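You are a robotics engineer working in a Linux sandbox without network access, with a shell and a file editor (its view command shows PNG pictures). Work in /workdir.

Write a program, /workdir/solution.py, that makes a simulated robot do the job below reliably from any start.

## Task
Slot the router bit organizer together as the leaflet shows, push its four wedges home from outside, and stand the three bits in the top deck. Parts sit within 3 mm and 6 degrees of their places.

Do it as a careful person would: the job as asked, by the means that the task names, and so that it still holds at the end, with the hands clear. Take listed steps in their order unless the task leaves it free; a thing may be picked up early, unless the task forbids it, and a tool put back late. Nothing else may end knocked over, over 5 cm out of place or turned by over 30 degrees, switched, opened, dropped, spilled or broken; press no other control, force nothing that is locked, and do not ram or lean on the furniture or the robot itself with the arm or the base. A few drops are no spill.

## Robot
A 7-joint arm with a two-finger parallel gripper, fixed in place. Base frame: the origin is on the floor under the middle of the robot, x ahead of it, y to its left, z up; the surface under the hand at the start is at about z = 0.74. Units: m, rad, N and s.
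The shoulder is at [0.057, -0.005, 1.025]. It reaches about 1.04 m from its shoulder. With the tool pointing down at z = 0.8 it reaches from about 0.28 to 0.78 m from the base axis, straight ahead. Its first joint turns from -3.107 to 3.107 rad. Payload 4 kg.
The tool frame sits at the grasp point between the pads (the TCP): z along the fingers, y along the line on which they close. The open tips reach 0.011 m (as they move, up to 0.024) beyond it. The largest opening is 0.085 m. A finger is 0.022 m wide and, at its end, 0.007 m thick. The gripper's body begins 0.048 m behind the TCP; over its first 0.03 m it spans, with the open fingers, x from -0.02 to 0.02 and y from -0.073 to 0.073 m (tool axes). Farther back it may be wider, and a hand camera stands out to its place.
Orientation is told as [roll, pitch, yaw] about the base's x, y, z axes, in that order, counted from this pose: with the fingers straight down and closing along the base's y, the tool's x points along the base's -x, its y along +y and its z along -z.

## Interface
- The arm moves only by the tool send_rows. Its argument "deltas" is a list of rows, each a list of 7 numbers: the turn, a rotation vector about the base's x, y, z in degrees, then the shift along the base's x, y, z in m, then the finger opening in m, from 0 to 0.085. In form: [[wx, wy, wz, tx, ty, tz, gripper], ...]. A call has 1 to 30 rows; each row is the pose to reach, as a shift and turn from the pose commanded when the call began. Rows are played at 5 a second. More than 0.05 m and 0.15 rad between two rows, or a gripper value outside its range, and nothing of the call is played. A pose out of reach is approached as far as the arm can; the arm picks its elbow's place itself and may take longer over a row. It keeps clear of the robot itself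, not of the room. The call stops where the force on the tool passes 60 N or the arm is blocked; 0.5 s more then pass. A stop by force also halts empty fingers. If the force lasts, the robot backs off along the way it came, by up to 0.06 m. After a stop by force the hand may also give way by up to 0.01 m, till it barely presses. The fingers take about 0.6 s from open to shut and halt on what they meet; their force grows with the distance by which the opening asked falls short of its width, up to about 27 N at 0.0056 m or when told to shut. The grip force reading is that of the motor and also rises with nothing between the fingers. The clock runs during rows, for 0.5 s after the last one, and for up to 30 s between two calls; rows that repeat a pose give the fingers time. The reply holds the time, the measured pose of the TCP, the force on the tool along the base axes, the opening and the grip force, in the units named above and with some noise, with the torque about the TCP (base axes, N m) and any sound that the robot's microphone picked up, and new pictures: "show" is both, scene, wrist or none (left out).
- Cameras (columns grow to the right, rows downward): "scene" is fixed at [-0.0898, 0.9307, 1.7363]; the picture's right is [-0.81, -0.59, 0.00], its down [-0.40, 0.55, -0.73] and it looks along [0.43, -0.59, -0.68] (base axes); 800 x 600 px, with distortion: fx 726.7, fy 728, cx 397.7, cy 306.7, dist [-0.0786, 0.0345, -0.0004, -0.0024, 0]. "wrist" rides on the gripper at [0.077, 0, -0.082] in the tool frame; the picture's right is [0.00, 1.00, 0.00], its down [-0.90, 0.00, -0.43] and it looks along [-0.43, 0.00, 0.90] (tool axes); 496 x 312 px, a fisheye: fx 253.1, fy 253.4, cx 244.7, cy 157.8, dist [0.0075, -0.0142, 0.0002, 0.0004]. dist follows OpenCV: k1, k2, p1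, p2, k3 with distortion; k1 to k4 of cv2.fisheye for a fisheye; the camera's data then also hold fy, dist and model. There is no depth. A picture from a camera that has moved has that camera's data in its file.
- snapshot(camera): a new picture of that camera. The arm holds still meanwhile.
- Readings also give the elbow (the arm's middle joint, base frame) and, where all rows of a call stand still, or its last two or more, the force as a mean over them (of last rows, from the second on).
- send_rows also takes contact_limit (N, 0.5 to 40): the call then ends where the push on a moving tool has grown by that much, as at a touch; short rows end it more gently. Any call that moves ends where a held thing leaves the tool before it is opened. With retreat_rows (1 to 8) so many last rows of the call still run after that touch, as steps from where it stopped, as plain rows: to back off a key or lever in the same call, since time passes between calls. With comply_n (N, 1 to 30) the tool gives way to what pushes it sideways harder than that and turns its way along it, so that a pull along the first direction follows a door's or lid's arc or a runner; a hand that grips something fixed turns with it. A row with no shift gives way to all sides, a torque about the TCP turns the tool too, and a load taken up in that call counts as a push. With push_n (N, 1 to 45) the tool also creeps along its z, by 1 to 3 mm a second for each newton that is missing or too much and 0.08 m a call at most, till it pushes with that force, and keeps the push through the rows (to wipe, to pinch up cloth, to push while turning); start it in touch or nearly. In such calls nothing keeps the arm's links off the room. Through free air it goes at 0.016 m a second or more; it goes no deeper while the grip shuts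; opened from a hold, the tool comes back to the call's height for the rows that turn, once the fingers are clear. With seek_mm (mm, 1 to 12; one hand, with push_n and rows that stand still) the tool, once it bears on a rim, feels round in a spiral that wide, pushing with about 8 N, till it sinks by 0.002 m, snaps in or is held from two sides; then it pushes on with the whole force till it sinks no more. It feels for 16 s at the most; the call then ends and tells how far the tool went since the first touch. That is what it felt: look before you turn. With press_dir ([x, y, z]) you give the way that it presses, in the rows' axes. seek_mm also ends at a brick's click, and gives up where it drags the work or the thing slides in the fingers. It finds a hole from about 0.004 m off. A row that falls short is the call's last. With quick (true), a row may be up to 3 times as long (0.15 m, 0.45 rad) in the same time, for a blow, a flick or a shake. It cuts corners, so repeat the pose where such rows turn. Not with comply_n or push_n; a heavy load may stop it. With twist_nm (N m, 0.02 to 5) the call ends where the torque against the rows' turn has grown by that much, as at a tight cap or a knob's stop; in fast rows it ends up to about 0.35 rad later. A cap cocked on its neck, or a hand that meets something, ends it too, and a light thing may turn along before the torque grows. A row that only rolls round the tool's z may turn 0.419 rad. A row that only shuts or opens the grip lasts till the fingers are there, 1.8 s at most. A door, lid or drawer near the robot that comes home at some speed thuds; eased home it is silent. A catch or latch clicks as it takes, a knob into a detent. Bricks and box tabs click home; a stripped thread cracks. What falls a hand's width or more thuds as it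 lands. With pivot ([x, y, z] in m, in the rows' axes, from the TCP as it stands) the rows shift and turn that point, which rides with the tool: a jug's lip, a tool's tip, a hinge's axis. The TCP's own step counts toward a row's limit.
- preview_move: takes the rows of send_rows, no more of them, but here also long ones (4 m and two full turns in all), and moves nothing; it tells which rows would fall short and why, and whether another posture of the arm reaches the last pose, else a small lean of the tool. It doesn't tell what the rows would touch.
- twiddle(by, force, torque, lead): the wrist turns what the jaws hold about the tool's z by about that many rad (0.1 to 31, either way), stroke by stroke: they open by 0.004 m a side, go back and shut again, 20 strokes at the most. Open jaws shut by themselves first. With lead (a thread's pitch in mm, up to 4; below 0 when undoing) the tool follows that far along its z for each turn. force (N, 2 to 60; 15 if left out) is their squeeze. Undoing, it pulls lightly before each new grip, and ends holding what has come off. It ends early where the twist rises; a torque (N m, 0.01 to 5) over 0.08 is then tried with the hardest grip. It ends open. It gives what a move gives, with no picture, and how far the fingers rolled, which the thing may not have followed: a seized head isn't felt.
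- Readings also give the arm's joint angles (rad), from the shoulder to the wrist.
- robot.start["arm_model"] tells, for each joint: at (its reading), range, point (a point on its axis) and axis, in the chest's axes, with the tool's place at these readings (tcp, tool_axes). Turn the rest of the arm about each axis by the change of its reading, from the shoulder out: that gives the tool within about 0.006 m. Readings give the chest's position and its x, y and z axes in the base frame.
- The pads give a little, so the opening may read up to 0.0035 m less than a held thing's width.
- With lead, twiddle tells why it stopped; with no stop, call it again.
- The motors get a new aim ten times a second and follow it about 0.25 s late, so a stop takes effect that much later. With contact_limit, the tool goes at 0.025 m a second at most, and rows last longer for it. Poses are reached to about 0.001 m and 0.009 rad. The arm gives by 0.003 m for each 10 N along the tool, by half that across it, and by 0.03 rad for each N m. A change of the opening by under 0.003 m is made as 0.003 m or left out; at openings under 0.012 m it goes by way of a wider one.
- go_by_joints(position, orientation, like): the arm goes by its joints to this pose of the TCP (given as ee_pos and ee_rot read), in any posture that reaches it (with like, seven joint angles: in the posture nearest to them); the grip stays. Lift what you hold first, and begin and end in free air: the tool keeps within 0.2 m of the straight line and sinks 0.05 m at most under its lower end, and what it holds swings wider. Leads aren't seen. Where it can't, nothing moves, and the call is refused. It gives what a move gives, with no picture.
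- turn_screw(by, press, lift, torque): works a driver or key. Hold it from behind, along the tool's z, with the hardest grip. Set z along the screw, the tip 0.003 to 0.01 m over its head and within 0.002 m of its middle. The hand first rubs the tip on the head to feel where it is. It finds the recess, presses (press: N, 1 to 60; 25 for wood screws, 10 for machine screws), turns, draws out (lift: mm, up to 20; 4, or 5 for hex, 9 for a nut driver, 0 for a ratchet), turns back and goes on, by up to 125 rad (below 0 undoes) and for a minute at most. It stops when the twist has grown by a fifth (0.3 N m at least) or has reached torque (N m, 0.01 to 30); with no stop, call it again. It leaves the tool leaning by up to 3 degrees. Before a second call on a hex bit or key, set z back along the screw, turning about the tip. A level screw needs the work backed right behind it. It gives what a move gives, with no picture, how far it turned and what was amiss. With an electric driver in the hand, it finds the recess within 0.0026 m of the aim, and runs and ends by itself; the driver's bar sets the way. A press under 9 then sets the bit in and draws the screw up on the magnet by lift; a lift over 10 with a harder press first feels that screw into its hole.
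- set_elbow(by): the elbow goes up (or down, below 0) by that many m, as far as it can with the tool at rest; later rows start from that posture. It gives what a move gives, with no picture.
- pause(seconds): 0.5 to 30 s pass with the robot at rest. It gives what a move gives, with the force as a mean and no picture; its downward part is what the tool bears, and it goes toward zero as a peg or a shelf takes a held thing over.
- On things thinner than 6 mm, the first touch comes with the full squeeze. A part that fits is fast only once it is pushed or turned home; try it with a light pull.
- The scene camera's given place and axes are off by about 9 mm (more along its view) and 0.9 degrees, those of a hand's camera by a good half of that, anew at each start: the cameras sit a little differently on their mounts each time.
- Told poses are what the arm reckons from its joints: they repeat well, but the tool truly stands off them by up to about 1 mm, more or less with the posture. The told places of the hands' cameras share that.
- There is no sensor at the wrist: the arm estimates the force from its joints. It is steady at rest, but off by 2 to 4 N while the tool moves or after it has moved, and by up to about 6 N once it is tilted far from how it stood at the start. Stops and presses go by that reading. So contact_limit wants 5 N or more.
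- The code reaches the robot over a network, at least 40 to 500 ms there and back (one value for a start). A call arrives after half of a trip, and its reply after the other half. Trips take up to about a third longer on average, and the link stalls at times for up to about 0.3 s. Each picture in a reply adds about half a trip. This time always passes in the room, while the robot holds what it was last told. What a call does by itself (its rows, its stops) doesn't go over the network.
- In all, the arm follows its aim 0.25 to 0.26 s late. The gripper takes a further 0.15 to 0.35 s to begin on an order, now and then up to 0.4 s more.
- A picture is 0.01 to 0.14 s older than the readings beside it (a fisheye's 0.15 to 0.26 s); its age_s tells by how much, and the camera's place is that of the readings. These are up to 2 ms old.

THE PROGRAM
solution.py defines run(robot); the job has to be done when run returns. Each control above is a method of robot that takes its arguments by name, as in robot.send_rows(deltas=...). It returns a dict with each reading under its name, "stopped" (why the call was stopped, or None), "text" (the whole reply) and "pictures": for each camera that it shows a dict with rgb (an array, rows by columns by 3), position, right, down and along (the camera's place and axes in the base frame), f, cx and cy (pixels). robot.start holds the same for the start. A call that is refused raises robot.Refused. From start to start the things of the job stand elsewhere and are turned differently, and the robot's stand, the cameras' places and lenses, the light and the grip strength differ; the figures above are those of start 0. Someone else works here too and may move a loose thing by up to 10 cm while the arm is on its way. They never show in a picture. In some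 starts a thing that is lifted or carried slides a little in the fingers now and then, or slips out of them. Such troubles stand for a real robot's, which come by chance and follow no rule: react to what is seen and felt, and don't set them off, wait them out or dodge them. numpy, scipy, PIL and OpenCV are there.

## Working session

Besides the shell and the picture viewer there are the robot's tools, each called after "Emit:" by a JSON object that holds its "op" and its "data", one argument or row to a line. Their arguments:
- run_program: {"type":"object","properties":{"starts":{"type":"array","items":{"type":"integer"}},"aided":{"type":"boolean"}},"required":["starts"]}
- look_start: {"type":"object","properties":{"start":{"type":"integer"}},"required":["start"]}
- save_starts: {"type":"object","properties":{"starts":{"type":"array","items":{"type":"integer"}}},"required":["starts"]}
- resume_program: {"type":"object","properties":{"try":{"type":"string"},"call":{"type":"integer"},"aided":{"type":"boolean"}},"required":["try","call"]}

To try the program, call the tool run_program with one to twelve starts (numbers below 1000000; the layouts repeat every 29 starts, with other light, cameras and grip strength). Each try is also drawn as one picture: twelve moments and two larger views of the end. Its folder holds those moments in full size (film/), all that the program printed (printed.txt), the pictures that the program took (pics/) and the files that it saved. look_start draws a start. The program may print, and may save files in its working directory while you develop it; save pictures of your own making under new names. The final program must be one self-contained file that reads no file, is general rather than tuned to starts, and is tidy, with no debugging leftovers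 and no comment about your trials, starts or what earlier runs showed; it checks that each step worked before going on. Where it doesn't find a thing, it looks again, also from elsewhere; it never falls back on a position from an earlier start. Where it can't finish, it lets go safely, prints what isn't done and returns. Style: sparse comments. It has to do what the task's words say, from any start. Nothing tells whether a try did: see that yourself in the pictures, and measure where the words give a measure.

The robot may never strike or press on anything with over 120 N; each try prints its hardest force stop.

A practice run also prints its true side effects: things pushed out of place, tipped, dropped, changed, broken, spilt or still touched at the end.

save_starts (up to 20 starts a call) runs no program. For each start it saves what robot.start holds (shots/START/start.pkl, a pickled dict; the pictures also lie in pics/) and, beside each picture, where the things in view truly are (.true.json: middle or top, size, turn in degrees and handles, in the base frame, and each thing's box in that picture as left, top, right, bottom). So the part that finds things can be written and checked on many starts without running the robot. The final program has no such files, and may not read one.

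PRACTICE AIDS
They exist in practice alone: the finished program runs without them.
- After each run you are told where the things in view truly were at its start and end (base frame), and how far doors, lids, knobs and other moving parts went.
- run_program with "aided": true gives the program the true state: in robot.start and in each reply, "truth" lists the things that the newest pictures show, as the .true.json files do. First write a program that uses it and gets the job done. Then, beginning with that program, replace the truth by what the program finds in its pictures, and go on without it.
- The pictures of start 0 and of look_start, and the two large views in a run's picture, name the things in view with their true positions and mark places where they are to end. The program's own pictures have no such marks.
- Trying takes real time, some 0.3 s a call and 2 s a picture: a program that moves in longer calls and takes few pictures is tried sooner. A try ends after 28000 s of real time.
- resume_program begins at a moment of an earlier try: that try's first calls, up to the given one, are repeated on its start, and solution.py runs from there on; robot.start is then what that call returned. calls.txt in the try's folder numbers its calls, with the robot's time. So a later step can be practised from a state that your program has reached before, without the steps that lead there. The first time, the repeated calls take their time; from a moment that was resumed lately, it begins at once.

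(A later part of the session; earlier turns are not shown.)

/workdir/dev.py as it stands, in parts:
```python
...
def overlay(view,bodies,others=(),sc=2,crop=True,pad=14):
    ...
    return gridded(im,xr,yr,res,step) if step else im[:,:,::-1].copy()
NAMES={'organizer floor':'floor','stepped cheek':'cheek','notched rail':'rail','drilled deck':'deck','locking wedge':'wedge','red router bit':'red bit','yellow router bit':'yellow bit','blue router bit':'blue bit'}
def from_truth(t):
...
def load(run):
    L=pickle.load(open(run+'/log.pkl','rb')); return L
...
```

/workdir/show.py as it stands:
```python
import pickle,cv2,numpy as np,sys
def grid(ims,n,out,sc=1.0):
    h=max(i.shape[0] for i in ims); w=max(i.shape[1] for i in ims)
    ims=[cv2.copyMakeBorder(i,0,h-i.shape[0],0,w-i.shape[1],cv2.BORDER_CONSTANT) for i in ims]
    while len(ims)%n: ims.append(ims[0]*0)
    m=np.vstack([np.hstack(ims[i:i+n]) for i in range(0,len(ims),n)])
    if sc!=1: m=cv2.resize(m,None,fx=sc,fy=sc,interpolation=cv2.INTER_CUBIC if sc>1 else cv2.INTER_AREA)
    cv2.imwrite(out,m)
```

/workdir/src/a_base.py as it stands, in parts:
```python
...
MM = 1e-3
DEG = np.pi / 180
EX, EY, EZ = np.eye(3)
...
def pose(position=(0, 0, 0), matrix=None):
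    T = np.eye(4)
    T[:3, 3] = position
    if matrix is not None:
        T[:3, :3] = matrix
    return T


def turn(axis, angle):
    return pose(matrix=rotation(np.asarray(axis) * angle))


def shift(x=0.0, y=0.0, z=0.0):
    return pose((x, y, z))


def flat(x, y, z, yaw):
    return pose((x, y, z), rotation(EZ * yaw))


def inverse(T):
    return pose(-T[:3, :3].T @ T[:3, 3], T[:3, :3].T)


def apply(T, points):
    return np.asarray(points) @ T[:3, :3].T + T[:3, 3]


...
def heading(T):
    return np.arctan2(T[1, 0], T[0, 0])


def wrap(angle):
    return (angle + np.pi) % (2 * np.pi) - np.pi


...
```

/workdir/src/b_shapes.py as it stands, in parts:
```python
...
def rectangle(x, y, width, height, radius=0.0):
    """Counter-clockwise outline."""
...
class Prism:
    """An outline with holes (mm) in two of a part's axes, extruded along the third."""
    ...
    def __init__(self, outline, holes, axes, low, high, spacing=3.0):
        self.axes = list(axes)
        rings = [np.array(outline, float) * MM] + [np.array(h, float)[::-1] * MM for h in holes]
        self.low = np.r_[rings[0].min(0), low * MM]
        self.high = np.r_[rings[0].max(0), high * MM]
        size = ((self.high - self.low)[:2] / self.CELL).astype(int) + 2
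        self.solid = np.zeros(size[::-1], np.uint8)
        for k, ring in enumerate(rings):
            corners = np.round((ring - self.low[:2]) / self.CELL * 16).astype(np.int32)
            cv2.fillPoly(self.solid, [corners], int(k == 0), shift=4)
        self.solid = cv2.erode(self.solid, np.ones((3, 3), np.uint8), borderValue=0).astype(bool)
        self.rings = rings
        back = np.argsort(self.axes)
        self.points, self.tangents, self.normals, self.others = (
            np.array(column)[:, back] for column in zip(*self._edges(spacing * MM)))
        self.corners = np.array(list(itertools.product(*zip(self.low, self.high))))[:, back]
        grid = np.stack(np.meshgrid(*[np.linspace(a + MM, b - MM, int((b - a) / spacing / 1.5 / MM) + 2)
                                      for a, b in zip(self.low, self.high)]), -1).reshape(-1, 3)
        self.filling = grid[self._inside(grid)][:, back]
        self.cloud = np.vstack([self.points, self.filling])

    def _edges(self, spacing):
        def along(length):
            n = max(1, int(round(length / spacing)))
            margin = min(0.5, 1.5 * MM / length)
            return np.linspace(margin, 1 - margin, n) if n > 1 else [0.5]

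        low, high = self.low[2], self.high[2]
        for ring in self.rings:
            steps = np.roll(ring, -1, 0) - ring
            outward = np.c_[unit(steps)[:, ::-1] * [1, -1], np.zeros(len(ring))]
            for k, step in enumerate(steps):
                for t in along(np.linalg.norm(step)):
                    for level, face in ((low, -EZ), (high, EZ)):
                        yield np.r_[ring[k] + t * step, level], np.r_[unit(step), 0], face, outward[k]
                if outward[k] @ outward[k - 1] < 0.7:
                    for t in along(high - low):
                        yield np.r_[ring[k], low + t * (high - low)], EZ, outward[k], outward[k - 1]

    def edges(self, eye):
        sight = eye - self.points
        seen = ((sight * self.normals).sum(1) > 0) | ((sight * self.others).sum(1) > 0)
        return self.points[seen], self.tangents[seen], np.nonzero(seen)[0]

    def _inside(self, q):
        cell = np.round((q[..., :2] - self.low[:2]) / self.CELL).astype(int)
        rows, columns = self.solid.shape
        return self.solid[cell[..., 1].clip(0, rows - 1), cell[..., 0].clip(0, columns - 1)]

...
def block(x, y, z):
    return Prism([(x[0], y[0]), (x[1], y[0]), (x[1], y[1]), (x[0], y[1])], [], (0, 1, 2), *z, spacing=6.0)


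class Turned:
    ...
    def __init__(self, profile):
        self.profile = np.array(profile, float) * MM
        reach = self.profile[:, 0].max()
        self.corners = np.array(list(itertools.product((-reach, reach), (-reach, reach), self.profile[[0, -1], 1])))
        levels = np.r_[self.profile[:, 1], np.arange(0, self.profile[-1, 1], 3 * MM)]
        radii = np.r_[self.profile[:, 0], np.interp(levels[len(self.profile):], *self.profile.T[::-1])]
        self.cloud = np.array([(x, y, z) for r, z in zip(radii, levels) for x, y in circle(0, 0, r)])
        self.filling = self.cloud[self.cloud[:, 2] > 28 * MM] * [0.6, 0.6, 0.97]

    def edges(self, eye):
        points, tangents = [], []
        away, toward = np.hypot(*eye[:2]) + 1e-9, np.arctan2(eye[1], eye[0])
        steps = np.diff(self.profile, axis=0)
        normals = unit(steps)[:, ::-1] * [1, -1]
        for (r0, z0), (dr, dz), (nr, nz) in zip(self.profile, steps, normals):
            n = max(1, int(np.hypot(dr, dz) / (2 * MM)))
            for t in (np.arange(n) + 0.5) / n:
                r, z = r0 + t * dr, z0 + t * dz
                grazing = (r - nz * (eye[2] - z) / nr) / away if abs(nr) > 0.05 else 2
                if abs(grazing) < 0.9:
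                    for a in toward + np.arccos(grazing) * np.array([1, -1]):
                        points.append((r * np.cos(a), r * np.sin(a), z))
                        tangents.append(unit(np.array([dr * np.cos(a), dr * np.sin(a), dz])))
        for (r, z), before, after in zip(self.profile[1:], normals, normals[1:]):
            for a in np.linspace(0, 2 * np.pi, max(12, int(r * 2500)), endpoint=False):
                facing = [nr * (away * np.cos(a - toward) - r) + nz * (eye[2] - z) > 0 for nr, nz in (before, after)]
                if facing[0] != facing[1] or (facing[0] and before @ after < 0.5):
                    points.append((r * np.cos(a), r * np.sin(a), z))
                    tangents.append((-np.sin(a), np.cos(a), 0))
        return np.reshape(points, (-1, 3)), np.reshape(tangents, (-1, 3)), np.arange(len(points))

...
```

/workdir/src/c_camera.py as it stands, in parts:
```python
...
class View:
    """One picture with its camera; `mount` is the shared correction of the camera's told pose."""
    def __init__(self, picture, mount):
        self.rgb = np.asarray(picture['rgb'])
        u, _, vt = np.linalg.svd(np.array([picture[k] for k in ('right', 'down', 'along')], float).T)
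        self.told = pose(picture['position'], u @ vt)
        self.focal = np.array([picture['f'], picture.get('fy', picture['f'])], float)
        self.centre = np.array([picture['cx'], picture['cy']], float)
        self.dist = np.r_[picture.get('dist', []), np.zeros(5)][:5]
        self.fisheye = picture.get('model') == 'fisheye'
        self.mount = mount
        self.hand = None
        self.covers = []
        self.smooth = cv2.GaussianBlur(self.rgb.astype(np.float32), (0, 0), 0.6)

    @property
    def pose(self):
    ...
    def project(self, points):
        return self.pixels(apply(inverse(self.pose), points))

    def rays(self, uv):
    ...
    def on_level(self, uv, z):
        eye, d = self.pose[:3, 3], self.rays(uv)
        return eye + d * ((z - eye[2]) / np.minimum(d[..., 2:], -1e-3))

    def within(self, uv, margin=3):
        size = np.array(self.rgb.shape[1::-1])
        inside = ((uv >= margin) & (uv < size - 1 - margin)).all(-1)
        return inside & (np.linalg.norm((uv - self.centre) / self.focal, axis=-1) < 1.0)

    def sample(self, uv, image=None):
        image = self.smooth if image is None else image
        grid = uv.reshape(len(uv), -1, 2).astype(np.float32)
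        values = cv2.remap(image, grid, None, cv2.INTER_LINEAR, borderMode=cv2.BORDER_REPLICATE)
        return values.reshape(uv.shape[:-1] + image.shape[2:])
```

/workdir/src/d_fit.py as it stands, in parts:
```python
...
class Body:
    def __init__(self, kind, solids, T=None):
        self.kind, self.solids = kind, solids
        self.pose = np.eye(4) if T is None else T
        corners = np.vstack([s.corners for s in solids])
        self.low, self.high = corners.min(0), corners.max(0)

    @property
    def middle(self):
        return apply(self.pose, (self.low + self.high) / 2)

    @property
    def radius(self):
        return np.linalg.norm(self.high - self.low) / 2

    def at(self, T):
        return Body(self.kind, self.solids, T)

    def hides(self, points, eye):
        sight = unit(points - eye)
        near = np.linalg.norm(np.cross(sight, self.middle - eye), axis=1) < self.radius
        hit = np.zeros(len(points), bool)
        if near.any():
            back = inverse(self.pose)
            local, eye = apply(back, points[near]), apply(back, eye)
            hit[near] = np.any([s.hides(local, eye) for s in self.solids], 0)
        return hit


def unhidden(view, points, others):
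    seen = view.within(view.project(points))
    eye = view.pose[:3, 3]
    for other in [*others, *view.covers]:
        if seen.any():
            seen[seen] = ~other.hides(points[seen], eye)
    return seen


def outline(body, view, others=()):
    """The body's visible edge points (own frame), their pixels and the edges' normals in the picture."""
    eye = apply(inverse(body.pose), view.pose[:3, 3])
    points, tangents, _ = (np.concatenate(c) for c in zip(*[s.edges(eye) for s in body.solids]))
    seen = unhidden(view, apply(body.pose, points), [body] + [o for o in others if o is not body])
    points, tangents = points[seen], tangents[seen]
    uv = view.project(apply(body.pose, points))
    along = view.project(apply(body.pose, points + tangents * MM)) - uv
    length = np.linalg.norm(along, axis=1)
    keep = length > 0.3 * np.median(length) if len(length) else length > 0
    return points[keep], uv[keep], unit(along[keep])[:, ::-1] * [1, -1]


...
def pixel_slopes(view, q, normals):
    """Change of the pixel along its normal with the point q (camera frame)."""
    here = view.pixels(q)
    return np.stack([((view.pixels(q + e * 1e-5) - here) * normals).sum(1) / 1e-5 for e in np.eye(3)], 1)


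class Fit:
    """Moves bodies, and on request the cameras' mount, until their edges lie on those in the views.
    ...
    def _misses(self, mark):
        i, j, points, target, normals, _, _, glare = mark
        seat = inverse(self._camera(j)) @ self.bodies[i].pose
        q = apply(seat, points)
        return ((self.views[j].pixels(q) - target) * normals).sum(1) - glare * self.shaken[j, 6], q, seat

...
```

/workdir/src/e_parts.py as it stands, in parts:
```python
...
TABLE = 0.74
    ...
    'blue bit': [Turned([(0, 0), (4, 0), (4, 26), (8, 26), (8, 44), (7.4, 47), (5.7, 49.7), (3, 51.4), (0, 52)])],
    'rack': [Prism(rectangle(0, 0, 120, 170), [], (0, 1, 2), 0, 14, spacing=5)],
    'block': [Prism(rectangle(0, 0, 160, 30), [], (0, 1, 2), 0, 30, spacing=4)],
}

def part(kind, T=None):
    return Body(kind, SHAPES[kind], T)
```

View /workdir/v/a.png

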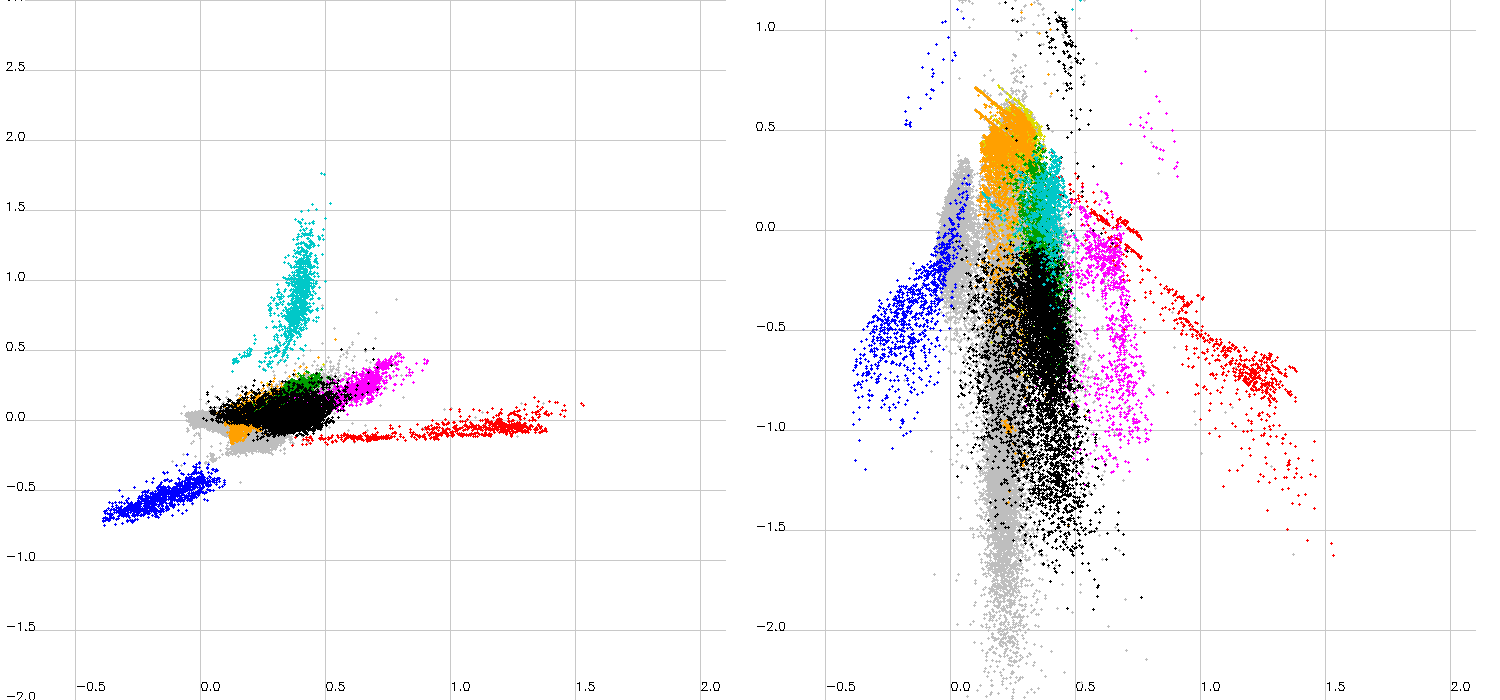

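```bash
cd /workdir && cat > p3.py <<'EOF'
from dev import *
from scipy.optimize import minimize
L=pickle.load(open('runs/004_start0/log.pkl','rb')); mount=np.load('cal0b.npy')
V=[View(l[1]['pictures']['wrist'],mount) for l in L]
T=flat(.831,.168,.74,-86*DEG)
def leaf(y0,y1,z0,z1,w): return [Prism([(y0,z0),(y0+2,z0-1),(y1+2,z1-1),(y1,z1)],[],(1,2,0),-w/2,w/2,spacing=8)]
b=Body('leaf',leaf(-96,88,1,264,420),T)
S=View(pickle.load(open('shots/0/start.pkl','rb'))['pictures']['scene'],np.zeros(6))
ims=[overlay(V[i],[b],sc=1,crop=False) for i in (0,2,4,6)]+[overlay(S,[b],sc=1)]
rack=part('rack',flat(.541,.425,.74,-90*DEG)); C=[part('cheek',flat(.545,y,.754,-90*DEG)) for y in(.395,.455)]
ims+=[overlay(V[i],[rack],C,sc=1.5,pad=30) for i in (9,10,11)]
grid(ims,4,'v/a.jpg')
EOF
python p3.py
```

```text
(no output)
```

View /workdir/v/a.jpg

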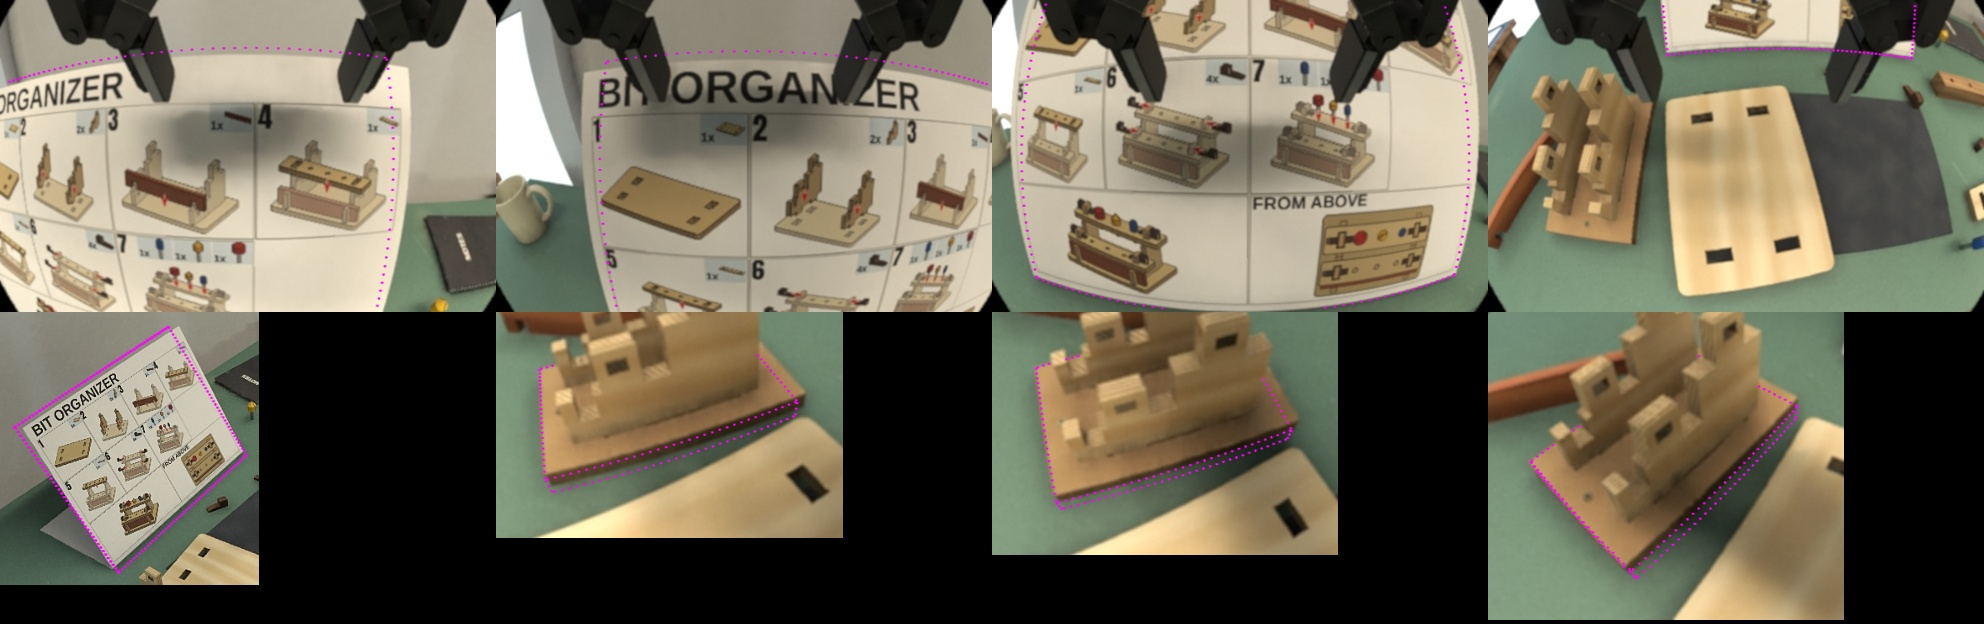

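```bash
cd /workdir && cat >> dev.py <<'EOF'
def fit_dims(fn,d,T,views,others=(),S=np.r_[3*MM,3*MM,.3*MM,.1*DEG,.1*DEG,2*DEG],reaches=(5,3,2),n=4,sig=3.):
    b=Body('x',fn(d),T)
    for it in range(n):
        b.solids=fn(d); f=Fit([b],[S],views,others,reaches=reaches)
        keys=list(d); P0=b.solids[0].points; tree=cKDTree(P0); D=[]
        for key in keys:
            e=dict(d); e[key]+=.001; P1=fn(e)[0].points
            if len(P1)!=len(P0): e[key]-=.002; D.append((P0-fn(e)[0].points)/.001)
            else: D.append((P1-P0)/.001)
        D=np.array(D); Js=[];rs=[]; nv=len(views)
        for mk in f.marks:
            i,j,pts,_,nr,noise,_,gl=mk; miss,q,seat=f._misses(mk); sl=pixel_slopes(f.views[j],q,nr); own=sl@seat[:3,:3]
            J=np.zeros((len(pts),len(keys)+6+7*nv)); J[:,:len(keys)]=np.einsum('knd,nd->nk',D[:,tree.query(pts)[1]],own)
            J[:,len(keys):len(keys)+6]=np.c_[own,np.cross(pts,own)]; o=len(keys)+6+7*j; J[:,o:o+7]=np.c_[-sl,-np.cross(q,sl),-gl]
            w=1/(1+(miss/(reaches[-1]*.4))**2)/noise; Js.append(J*w[:,None]); rs.append(miss*w)
        J=np.vstack(Js);r=np.concatenate(rs); H=J.T@J+np.diag(np.r_[[sig]*len(keys),S,np.tile(Fit.SHAKE,nv)]**-2.)
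        g=J.T@r; g[len(keys)+6:]+=f.shaken.ravel()/np.tile(Fit.SHAKE,nv)**2
        dx=-np.linalg.solve(H,g); sd=np.sqrt(np.diag(np.linalg.inv(H)))
        for key,x in zip(keys,dx): d[key]+=x
    print(f.support,b.pose[:3,3],heading(b.pose)/DEG,' '.join('%s=%.2f(%.2f)'%(key,d[key],s) for key,s in zip(keys,sd))); return b
EOF
cat > p3.py <<'EOF'
from dev import *
L=pickle.load(open('runs/004_start0/log.pkl','rb')); mount=np.load('cal0b.npy')
V=[View(l[1]['pictures']['wrist'],mount) for l in L]
T=flat(.831,.168,.74,-86*DEG)
def leaf(d): return [Prism([(-96,1),(-94,0),(d['y']+2,d['z']-1),(d['y'],d['z'])],[],(1,2,0),-d['w']/2,d['w']/2,spacing=8)]
for y in (50,60,70): b=fit_dims(leaf,dict(y=y,z=264,w=420),T.copy(),V[:7],reaches=(10,6,4))
C=[part('cheek',flat(.545,y,.754,-90*DEG)) for y in(.395,.455)]
r=fit_dims(lambda d:[Prism(rectangle(0,0,d['w'],d['l']),[],(0,1,2),0,d['h'],spacing=4)],dict(w=110,l=180,h=14),flat(.545,.425,.74,-90*DEG),[V[i] for i in(9,10,11,12)],C)
ims=[overlay(V[i],[b],sc=1,crop=False) for i in (0,2)]+[overlay(V[i],[r],C,sc=1.5,pad=30) for i in (9,11)]
for s in (1,15):
  L=load(f'runs/006_start{s}'); m=np.load(f'runs/006_start{s}/mount.npy'); W=[View(l[1],m) for l in L[1:7]]
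  uv=np.array({1:[(992,135),(1030,225)],15:[(992,152),(1040,235)]}[s],float); uv=np.array([495,311])-(uv-[893,0])/.9; P=W[1].on_level(uv,.77); d=P[1]-P[0]
  k=fit_dims(lambda d:[Prism(rectangle(0,0,d['l'],d['w']),[],(0,1,2),0,d['h'],spacing=4)],dict(w=30,l=140,h=25),flat(*P.mean(0)[:2],.74,np.arctan2(d[1],d[0])),W[:3],reaches=(8,5,3),n=6)
  ims+=[overlay(W[i],[k],sc=2,pad=20) for i in (1,2)]
grid(ims,4,'v/a.jpg',.8)
EOF
python p3.py
```

```text
[0.9072] [0.831  0.1685 0.7428] -85.99342445398484 y=50.35(0.54) z=263.69(0.30) w=420.10(0.50)
[0.9091] [0.8313 0.1684 0.7441] -85.99158890409547 y=55.71(0.54) z=261.09(0.31) w=420.68(0.50)
[0.9091] [0.8316 0.1684 0.7448] -85.98497083217055 y=60.07(0.54) z=259.13(0.31) w=421.51(0.50)
[0.8774] [0.5457 0.4252 0.7398] -90.06048107742829 w=108.97(0.85) l=181.04(0.32) h=12.86(0.27)
[0.6656] [0.6541 0.3085 0.7405] 135.04770237666474 w=32.34(0.40) l=134.19(0.62) h=31.30(0.64)
[0.6837] [0.6895 0.1992 0.7405] 134.51473020864685 w=32.57(0.44) l=132.32(0.68) h=30.71(0.81)
```

View /workdir/v/a.jpg

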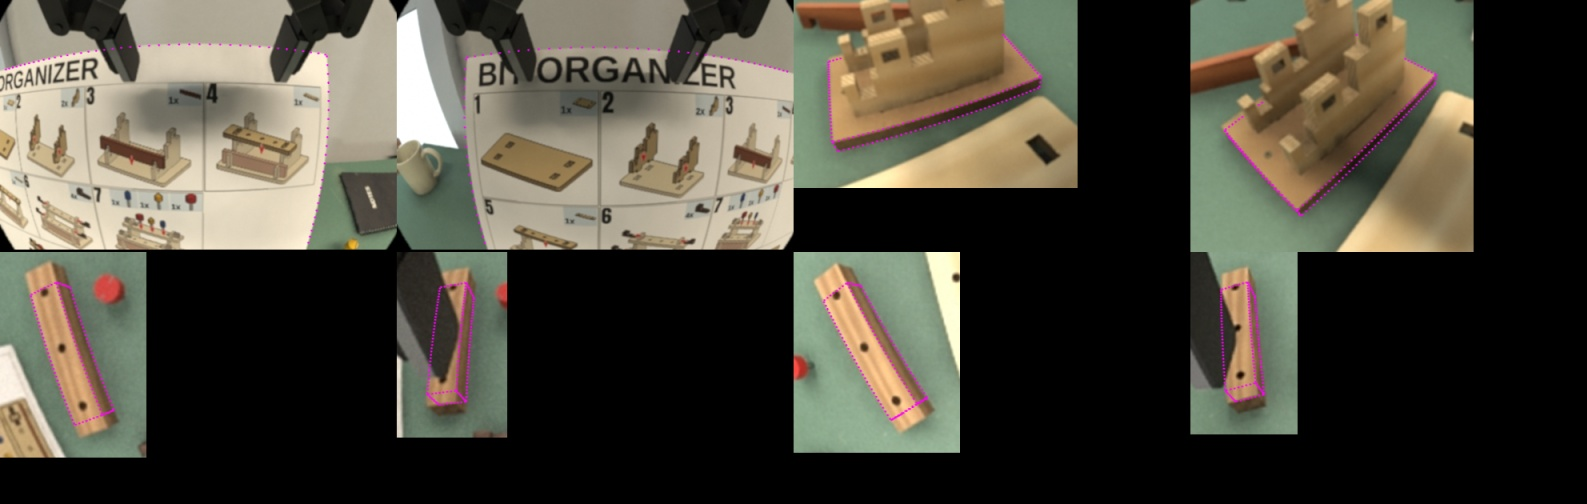

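```bash
cd /workdir && python - <<'EOF'
s=open('src/b_shapes.py').read()
s=s.replace("return self.points[seen], self.tangents[seen], np.nonzero(seen)[0]","return self.points[seen], self.tangents[seen]")
s=s.replace("np.reshape(tangents, (-1, 3)), np.arange(len(points))","np.reshape(tangents, (-1, 3))")
s=s.replace("        self.rings = rings\n","")
s+='''

class Placed:
    """A solid at a pose within its body."""

    def __init__(self, solid, T):
        self.solid, self.pose, self.back = solid, T, inverse(T)
        self.corners, self.cloud = apply(T, solid.corners), apply(T, solid.cloud)

    def edges(self, eye):
        points, tangents = self.solid.edges(apply(self.back, eye))
        return apply(self.pose, points), tangents @ self.pose[:3, :3].T

    def hides(self, points, eye):
        return self.solid.hides(apply(self.back, points), apply(self.back, eye))
'''
s=s.replace("""        self.filling = grid[self._inside(grid)][:, back]
        self.cloud = np.vstack([self.points, self.filling])
""","""        self.cloud = np.vstack([self.points, grid[self._inside(grid)][:, back]])
""")
s=s.replace("""        self.filling = self.cloud[self.cloud[:, 2] > 28 * MM] * [0.6, 0.6, 0.97]
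""","")
open('src/b_shapes.py','w').write(s)
s=open('src/d_fit.py').read()
s=s.replace("points, tangents, _ = (np","points, tangents = (np")
s=s.replace("""    def at(self, T):
""","""    @property
    def cloud(self):
        return apply(self.pose, np.vstack([s.cloud for s in self.solids]))

    def at(self, T):
""")
s=s.replace("""def unhidden(""",'''def group(bodies):
    """One rigid body in the frame of the first."""
    back = inverse(bodies[0].pose)
    return Body(bodies[0].kind, [Placed(s, back @ b.pose) for b in bodies for s in b.solids], bodies[0].pose)


def unhidden(''')
open('src/d_fit.py','w').write(s)
s=open('src/e_parts.py').read()
s=s.replace("rectangle(0, 0, 120, 170)","rectangle(0, 0, 110, 181)").replace("""rectangle(0, 0, 160, 30), [], (0, 1, 2), 0, 30, spacing=4)],
""","""rectangle(0, 0, 166, 32), [], (0, 1, 2), 0, 30, spacing=4)],
    'leaflet': [Prism([(-96, 3), (-93, 1), (57, 262), (54, 264)], [], (1, 2, 0), -210, 210, spacing=6)],
""")
s+='''

def gripper(opening, margin=0.0):
    """The hand as boxes in the tool frame, (low, high) corners in m; the first two are the finger tips."""
    half, tip = opening / 2 / MM, tip_reach(opening) / MM
    side = [(11, half, half + 9, tip - 12, tip), (11, half, half + 15, tip - 37, tip - 12),
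            (14, half + 1, half + 25, tip - 45, tip - 37), (20, 0, half + 32, -62, min(tip - 45, -30))]
    boxes = [((-x, y0, z0), (x, y1, z1)) for x, a, b, z0, z1 in side for y0, y1 in ((a, b), (-b, -a))]
    boxes[6:] = [((-20, y0, -62), (20, y1, tip - 45)) for y0, y1 in ((half + 1, half + 32), (-half - 32, -half - 1))]
    wide = max(half + 32, 64)
    boxes += [((-22, -wide, -80), (22, wide, -48)), ((-44, -64, -130), (44, 64, -80)),
              ((40, -27, -130), (102, 27, -68)), ((-48, -48, -320), (48, 48, -130)), ((0, -47, -200), (90, 47, -130))]
    return np.array(boxes) * MM + np.array([[-margin], [margin]])


def tip_reach(opening):
    return -0.033 + np.sqrt(0.0575 ** 2 - (opening / 2 - 0.0057) ** 2)
'''
open('src/e_parts.py','w').write(s)
EOF
cat > src/f_find.py <<'EOF'


# ---------------------------------------------------------------- finding things by colour

# Redness, yellowness and brightness, as log ratios to the green bench top.
PALE = (0.08, 0.48), (-0.25, 0.5), (0.08, 9)
BROWN = (0.27, 0.68), (0.1, 0.65), (-9, 0.55)
COLOURS = {
    'floor': PALE, 'deck': PALE, 'cheek': BROWN, 'rack': BROWN, 'block': BROWN,
    'leaflet': ((0.08, 0.32), (-0.25, 0.1), (0.0, 9)),
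    'rail': ((0.48, 1.0), (0.06, 0.65), (-9, 9)),
    'wedge': ((0.29, 0.7), (-0.12, 0.26), (-9, 0.0)),
    'red bit': ((0.55, 9), (-0.4, 0.1), (-9, 9)),
    'yellow bit': ((0.1, 0.7), (0.55, 9), (-9, 9)),
    'blue bit': ((-9, 0.12), (-9, -0.3), (-9, 9)),
}
QUARTER = np.pi / 2
UPRIGHT, UPSIDE_DOWN = np.eye(4), turn(EX, np.pi)
ON_SIDES = [turn(EX, QUARTER), turn(EX, -QUARTER)]
RESTS = {'cheek': [UPRIGHT, turn(EY, QUARTER), turn(EY, -QUARTER)], 'deck': [UPRIGHT, ON_SIDES[0]],
         'rail': [UPRIGHT, ON_SIDES[0], UPSIDE_DOWN], 'wedge': [UPRIGHT, *ON_SIDES, UPSIDE_DOWN],
         'red bit': [UPRIGHT, ON_SIDES[0], UPSIDE_DOWN], 'yellow bit': [UPRIGHT, ON_SIDES[0]],
         'blue bit': [UPRIGHT, ON_SIDES[0]]}


def greenish(rgb):
    return (rgb[..., 1] > 1.07 * rgb[..., 0]) & (rgb[..., 1] > 1.04 * rgb[..., 2]) & (rgb[..., 1] > 60)


def tints(view, bench):
    red, green, blue = np.moveaxis(np.log((view.smooth + 4) / (bench + 4)), -1, 0)
    return red - green, green - blue, green


def membership(view, kind):
    grades = [np.minimum(value - low, high - value) for value, (low, high) in zip(view.tints, COLOURS[kind])]
    return (0.5 + np.min(grades, 0) / 0.08).clip(0, 1).astype(np.float32)


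def silhouette(view, body):
    if view.sights is None:
        rows, columns = view.rgb.shape[:2]
        view.sights = view.rays(np.stack(np.meshgrid(np.arange(columns), np.arange(rows)), -1)) @ view.pose[:3, :3]
    camera = view.pose
    middle = apply(inverse(camera), body.middle)
    distance = np.linalg.norm(middle)
    mask = view.sights @ middle > np.sqrt(max(distance ** 2 - body.radius ** 2, 0))
    mask[mask] = body.hides(apply(camera, view.sights[mask] * (distance + body.radius)), camera[:3, 3])
    return mask


def grown(mask, pixels):
    return cv2.dilate(mask.astype(np.uint8), cv2.getStructuringElement(cv2.MORPH_ELLIPSE, (2 * pixels + 1,) * 2)) > 0


def evidence(view, kind, known):
    """How well each pixel has the kind's colour; NaN where the hand or a known body is seen."""
    image = membership(view, kind)
    hidden = np.zeros(image.shape, bool)
    for body in [*view.covers, *known]:
        key = id(body.solids[0]), body.pose.tobytes(), view.mount.tobytes()
        if key not in view.masks:
            view.masks[key] = silhouette(view, body)
        hidden |= view.masks[key]
    image[grown(hidden, 2)] = np.nan
    return image


def overlap(body, views, images):
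    """Intersection over union of the body's silhouettes with the coloured areas there."""
    both = either = 0.0
    for view, image in zip(views, images):
        mask = silhouette(view, body)
        if mask.any():
            inside = image[mask]
            around = image[grown(mask, int(np.clip(np.sqrt(mask.sum()) / 3, 3, 9))) & ~mask]
            both += np.nansum(inside)
            either += np.isfinite(inside).sum() + np.nansum(around)
    return both / (either + 10)


class Plan:
    """A grid over part of the bench, onto which the views are laid at chosen heights."""

    def __init__(self, low, high, cell):
        self.cell = cell
        self.xy = np.stack(np.meshgrid(np.arange(low[0], high[0], cell), np.arange(low[1], high[1], cell)), -1)

    def mosaic(self, views, images, z):
        points = np.dstack([self.xy, np.full(self.xy.shape[:2], z)])
        total, count = np.zeros((2, *self.xy.shape[:2]), np.float32)
        for view, image in zip(views, images):
            uv = view.project(points)
            value = np.where(view.within(uv), view.sample(uv, image), np.nan)
            total += np.nan_to_num(value)
            count += np.isfinite(value)
        return total / np.maximum(count, 1)

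    def stencil(self, xy, reach):
        """Positive on a cross-section, negative on a band around it."""
        size = int(reach / self.cell) + 7
        mask = np.zeros((2 * size + 1,) * 2, np.uint8)
        cells = np.round(xy / self.cell).astype(int) + size
        mask[cells[:, 1], cells[:, 0]] = 1
        mask = cv2.morphologyEx(mask, cv2.MORPH_CLOSE, np.ones((3, 3), np.uint8)) > 0
        band = grown(mask, 5) & ~grown(mask, 1)
        return (mask / mask.sum() - 0.7 * band / band.sum()).astype(np.float32)

    def guesses(self, body, views, images, ground, allowed):
        """Likely poses of a body that rests on the ground as it is turned now, with their scores."""
        cloud = body.cloud
        seat = -np.r_[body.middle[:2], cloud[:, 2].min()]
        cloud = cloud + seat
        if body.kind.endswith('bit'):
            cloud = cloud[apply(inverse(body.pose), body.cloud)[:, 2] >= 26 * MM]
        low, high = cloud[:, 2].min(), cloud[:, 2].max()
        levels = [high] if high - low < 0.015 else low + (high - low) * np.array([0.15, 0.5, 0.85])
        reach = np.linalg.norm(cloud[:, :2], axis=1).max()
        layers = [(self.mosaic(views, images, ground + z), self.stencil(cloud[np.abs(cloud[:, 2] - z) < 0.005, :2], reach))
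                  for z in levels]
        yaws = np.linspace(0, 360, 2 * int(np.clip(reach / self.cell * 1.5, 6, 45)), endpoint=False)
        scores = np.zeros((len(yaws), *allowed.shape), np.float32)
        for k, yaw in enumerate(yaws):
            for mosaic, stencil in layers:
                spin = cv2.getRotationMatrix2D((len(stencil) // 2,) * 2, -yaw, 1)
                scores[k] += cv2.filter2D(mosaic, -1, cv2.warpAffine(stencil, spin, stencil.shape),
                                          borderType=cv2.BORDER_CONSTANT) * allowed / len(layers)
        best = scores.max(0)
        peaks = np.argwhere((best == ndimage.maximum_filter(best, int(min(reach, 0.03) / self.cell) * 2 + 1)) & (best > 0.15))
        return [(best[i, j], flat(*self.xy[i, j], ground, yaws[scores[:, i, j].argmax()] * DEG), shift(*seat) @ body.pose)
                for i, j in peaks]


def resting(body, lift=1.5 * MM, tilt=2 * DEG):
    """Prior spreads of a body that lies on something level."""
    up = body.pose[2, :3] ** 2
    return np.r_[np.sqrt(up * lift ** 2 + (1 - up) * (8 * MM) ** 2), np.sqrt(up * (8 * DEG) ** 2 + (1 - up) * tilt ** 2)]


def rate(body, views, images, known, reaches=(6, 4, 2.5, 1.5)):
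    """Fit the body where it is guessed and tell how well edges and colours bear it out."""
    fit = Fit([body], [resting(body)], views, known, reaches=reaches)
    return fit.matched.sum() / (fit.sighted.sum() + 4) * overlap(body, views, images)


def search(body, views, known, plan, allowed, grounds=(TABLE + MM,), tries=6):
    """Rated places of a body, best first."""
    images = [evidence(view, body.kind, known) for view in views]
    guesses = [guess for rest in RESTS.get(body.kind, [UPRIGHT]) for ground in grounds
               for guess in plan.guesses(body.at(rest), views, images, ground, allowed)]
    guesses.sort(key=lambda guess: -guess[0])
    found = []
    for score, place, rest in guesses[:tries]:
        for yaw in (0, np.pi):
            if score > 0.5 * guesses[0][0]:
                trial = body.at(place @ turn(EZ, yaw) @ rest)
                found.append((rate(trial, views, images, known), trial))
    return sorted(found, key=lambda pair: -pair[0])


def bench_area(plan, views):
    green = plan.mosaic(views, [greenish(view.smooth).astype(np.float32) for view in views], TABLE) > 0.6
    labels, _ = ndimage.label(ndimage.binary_opening(green, iterations=2))
    sizes = np.bincount(labels.ravel())
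    cells = np.argwhere(green & (labels > 0) & (sizes[labels] > 0.1 * sizes[1:].max()))[:, ::-1]
    return cv2.fillConvexPoly(np.zeros(green.shape, np.uint8), cv2.convexHull(cells.astype(np.int32)), 1) > 0
EOF
python - <<'EOF'
s=open('/workdir/src/c_camera.py').read()
s=s.replace("""        self.covers = []
""","""        self.covers = []
        self.tints = self.sights = None
        self.masks = {}
""")
open('/workdir/src/c_camera.py','w').write(s)
EOF
cat >> dev.py <<'EOF'
def mkview(l,mount):
    v=View(l[1],mount); v.hand=l[2]
    v.covers=[Body('hand',[block(*(b.T/MM)) for b in gripper(l[3],2*MM)[:9]],l[2])]
    g=greenish(v.smooth); v.tints=tints(v,np.median(v.smooth[g],0)); return v
EOF
cat > p4.py <<'EOF'
from dev import *
for s in map(int,sys.argv[1:]):
    L=load(f'runs/006_start{s}'); mount=np.zeros(6)
    V=[mkview(l,mount) for l in L[1:7]]; truth=[t for t in L[0][4]]
    t0=time.time(); plan=Plan((-.3,-.6),(1.0,.9),.004); area=bench_area(plan,V); print(s,'area',round(time.time()-t0,1))
    known=[]
    def rep(k,R,n=1):
        global t0
        out=[]
        for sc,b in R[:n+2]:
            tr=[t for t in truth if NAMES.get(t['name'],t['name'])==k]; e=''
            if tr:
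                t=min(tr,key=lambda t:np.linalg.norm(t['centre'][:2]-b.middle[:2])); e='%.0fmm %.0f° up%.1f'%(np.linalg.norm(t['centre']-b.middle)*1e3,wrap(heading(b.pose)-t['yaw']*DEG)/DEG,b.pose[2,2])
            out.append('%.2f %s'%(sc,e))
        print('  ',k,'%.1fs'%(time.time()-t0),' | '.join(out)); t0=time.time()
    R=search(part('floor'),V,[],plan,area,tries=3); rep('floor',R); known.append(R[0][1])
    mount[:]=np.load(f'runs/006_start{s}/mount.npy'); rate(known[0],V,[evidence(v,'floor',[]) for v in V],[])
    rack=group([part('rack')]+[part('cheek',shift(x,0,.014)) for x in(-.03,.03)])
    for b,n in ((part('leaflet'),1),(rack,1),(part('deck'),2),(part('rail'),1),(part('block'),1),(part('red bit'),1),(part('yellow bit'),1),(part('blue bit'),1),(part('wedge'),4)):
        R=search(b,V,known,plan,area,tries=3*n+(8 if n==4 else 0)); K=[]
        for sc,x in R:
            if all(np.linalg.norm(x.middle-y.middle)>.02 for _,y in K): K.append((sc,x))
        rep(b.kind,K,n); known+=[x for _,x in K[:n]]
    grid([overlay(v,known,sc=1,crop=False) for v in V],3,f'v/s{s}.jpg')
EOF
python p4.py 1 15
```

```text
Traceback (most recent call last):
  File "/workdir/p4.py", line 1, in <module>
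    from dev import *
  File "/workdir/dev.py", line 2, in <module>
    for f in sorted(glob.glob('/workdir/src/[a-y]_*.py')): exec(compile(open(f).read(),f,'exec'))
                                                           ~~~~^^^^^^^^^^^^^^^^^^^^^^^^^^^^^^^^^^
  File "/workdir/src/e_parts.py", line 23, in <module>
    'floor': [Prism(rectangle(0, 0, 218, 148, 8),
              ~~~~~^^^^^^^^^^^^^^^^^^^^^^^^^^^^^^
  File "/workdir/src/b_shapes.py", line 36, in __init__
    np.array(column)[:, back] for column in zip(*self._edges(spacing * MM)))
                                            ~~~^^^^^^^^^^^^^^^^^^^^^^^^^^^^
  File "/workdir/src/b_shapes.py", line 49, in _edges
    for ring in self.rings:
                ^^^^^^^^^^
AttributeError: 'Prism' object has no attribute 'rings'
```

```bash
cd /workdir && sed -i 's/self._edges(spacing \* MM)/self._edges(rings, spacing * MM)/; s/def _edges(self, spacing)/def _edges(self, rings, spacing)/; s/for ring in self.rings:/for ring in rings:/' src/b_shapes.py && python p4.py 1 15
```

```text
1 area 0.1
   floor 3.2s 0.76 9mm 180° up1.0 | 0.76 9mm -0° up1.0 | 0.21 492mm -98° up1.0
   leaflet 4.1s 0.24  | 0.04  | 0.02 
   rack 3.4s 0.74  | 0.13  | 0.06 
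   deck 4.5s 0.80 1mm -0° up1.0 | 0.79 1mm -0° up1.0 | 0.28 646mm 93° up0.0 | 0.22 23mm 180° up-0.0
   rail 5.7s 0.90 1mm -180° up1.0
   block 1.9s 0.81  | 0.34  | 0.13 
   red bit 1.8s 0.72 1mm -49° up1.0
   yellow bit 1.3s 0.71 2mm 54° up1.0
   blue bit 1.4s 0.56 2mm -29° up1.0 | 0.09 25mm 161° up0.0
   wedge 3.3s 0.66 0mm -0° up1.0 | 0.63 1mm -0° up1.0 | 0.36 103mm 69° up0.0 | 0.31 134mm 99° up0.0 | 0.26 409mm 28° up0.0 | 0.24 93mm -33° up-1.0
15 area 0.1
   floor 2.7s 0.81 11mm -180° up1.0 | 0.81 11mm 0° up1.0 | 0.33 235mm 160° up1.0
   leaflet 3.6s 0.17 78mm 145° up1.0 | 0.07 281mm 121° up1.0 | 0.02 272mm -35° up1.0
   rack 3.4s 0.73  | 0.04  | 0.02 
   deck 4.3s 0.79 2mm 180° up1.0 | 0.79 2mm -0° up1.0 | 0.33 568mm -64° up-0.0 | 0.21 555mm 116° up1.0
   rail 5.8s 0.81 2mm -0° up1.0
   block 2.0s 0.90  | 0.28  | 0.24 
   red bit 1.8s 0.72 3mm 77° up1.0 | 0.19 26mm -91° up0.0
   yellow bit 1.3s 0.65 3mm 8° up1.0 | 0.15 21mm 44° up0.0
   blue bit 1.4s 0.25 27mm -4° up0.0 | 0.18 26mm -37° up1.0
   wedge 3.3s 0.47 2mm -179° up-1.0 | 0.29 235mm -50° up-1.0 | 0.28 123mm 127° up0.0 | 0.26 7mm -18° up-0.0 | 0.21 8mm 179° up0.1 | 0.17 675mm -171° up1.0
```

```bash
cd /workdir && cat > p5.py <<'EOF'
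from dev import *
ims=[]
for s,idx in ((1,(2,3)),(15,(2,3)),(20,(2,3))):
    L=load(f'runs/006_start{s}'); mount=np.load(f'runs/006_start{s}/mount.npy')
    for i in idx:
        v=mkview(L[i],mount); e=evidence(v,'wedge',[]); e2=evidence(v,'leaflet',[])
        im=np.dstack([np.nan_to_num(e2)*120,np.nan_to_num(e,nan=.3)*255,np.nan_to_num(e)*255]).astype(np.uint8)[::-1,::-1]
        ims+=[v.rgb[::-1,::-1,::-1],im]
grid(ims,4,'v/a.jpg',.9)
EOF
python p5.py
```

```text
(no output)
```

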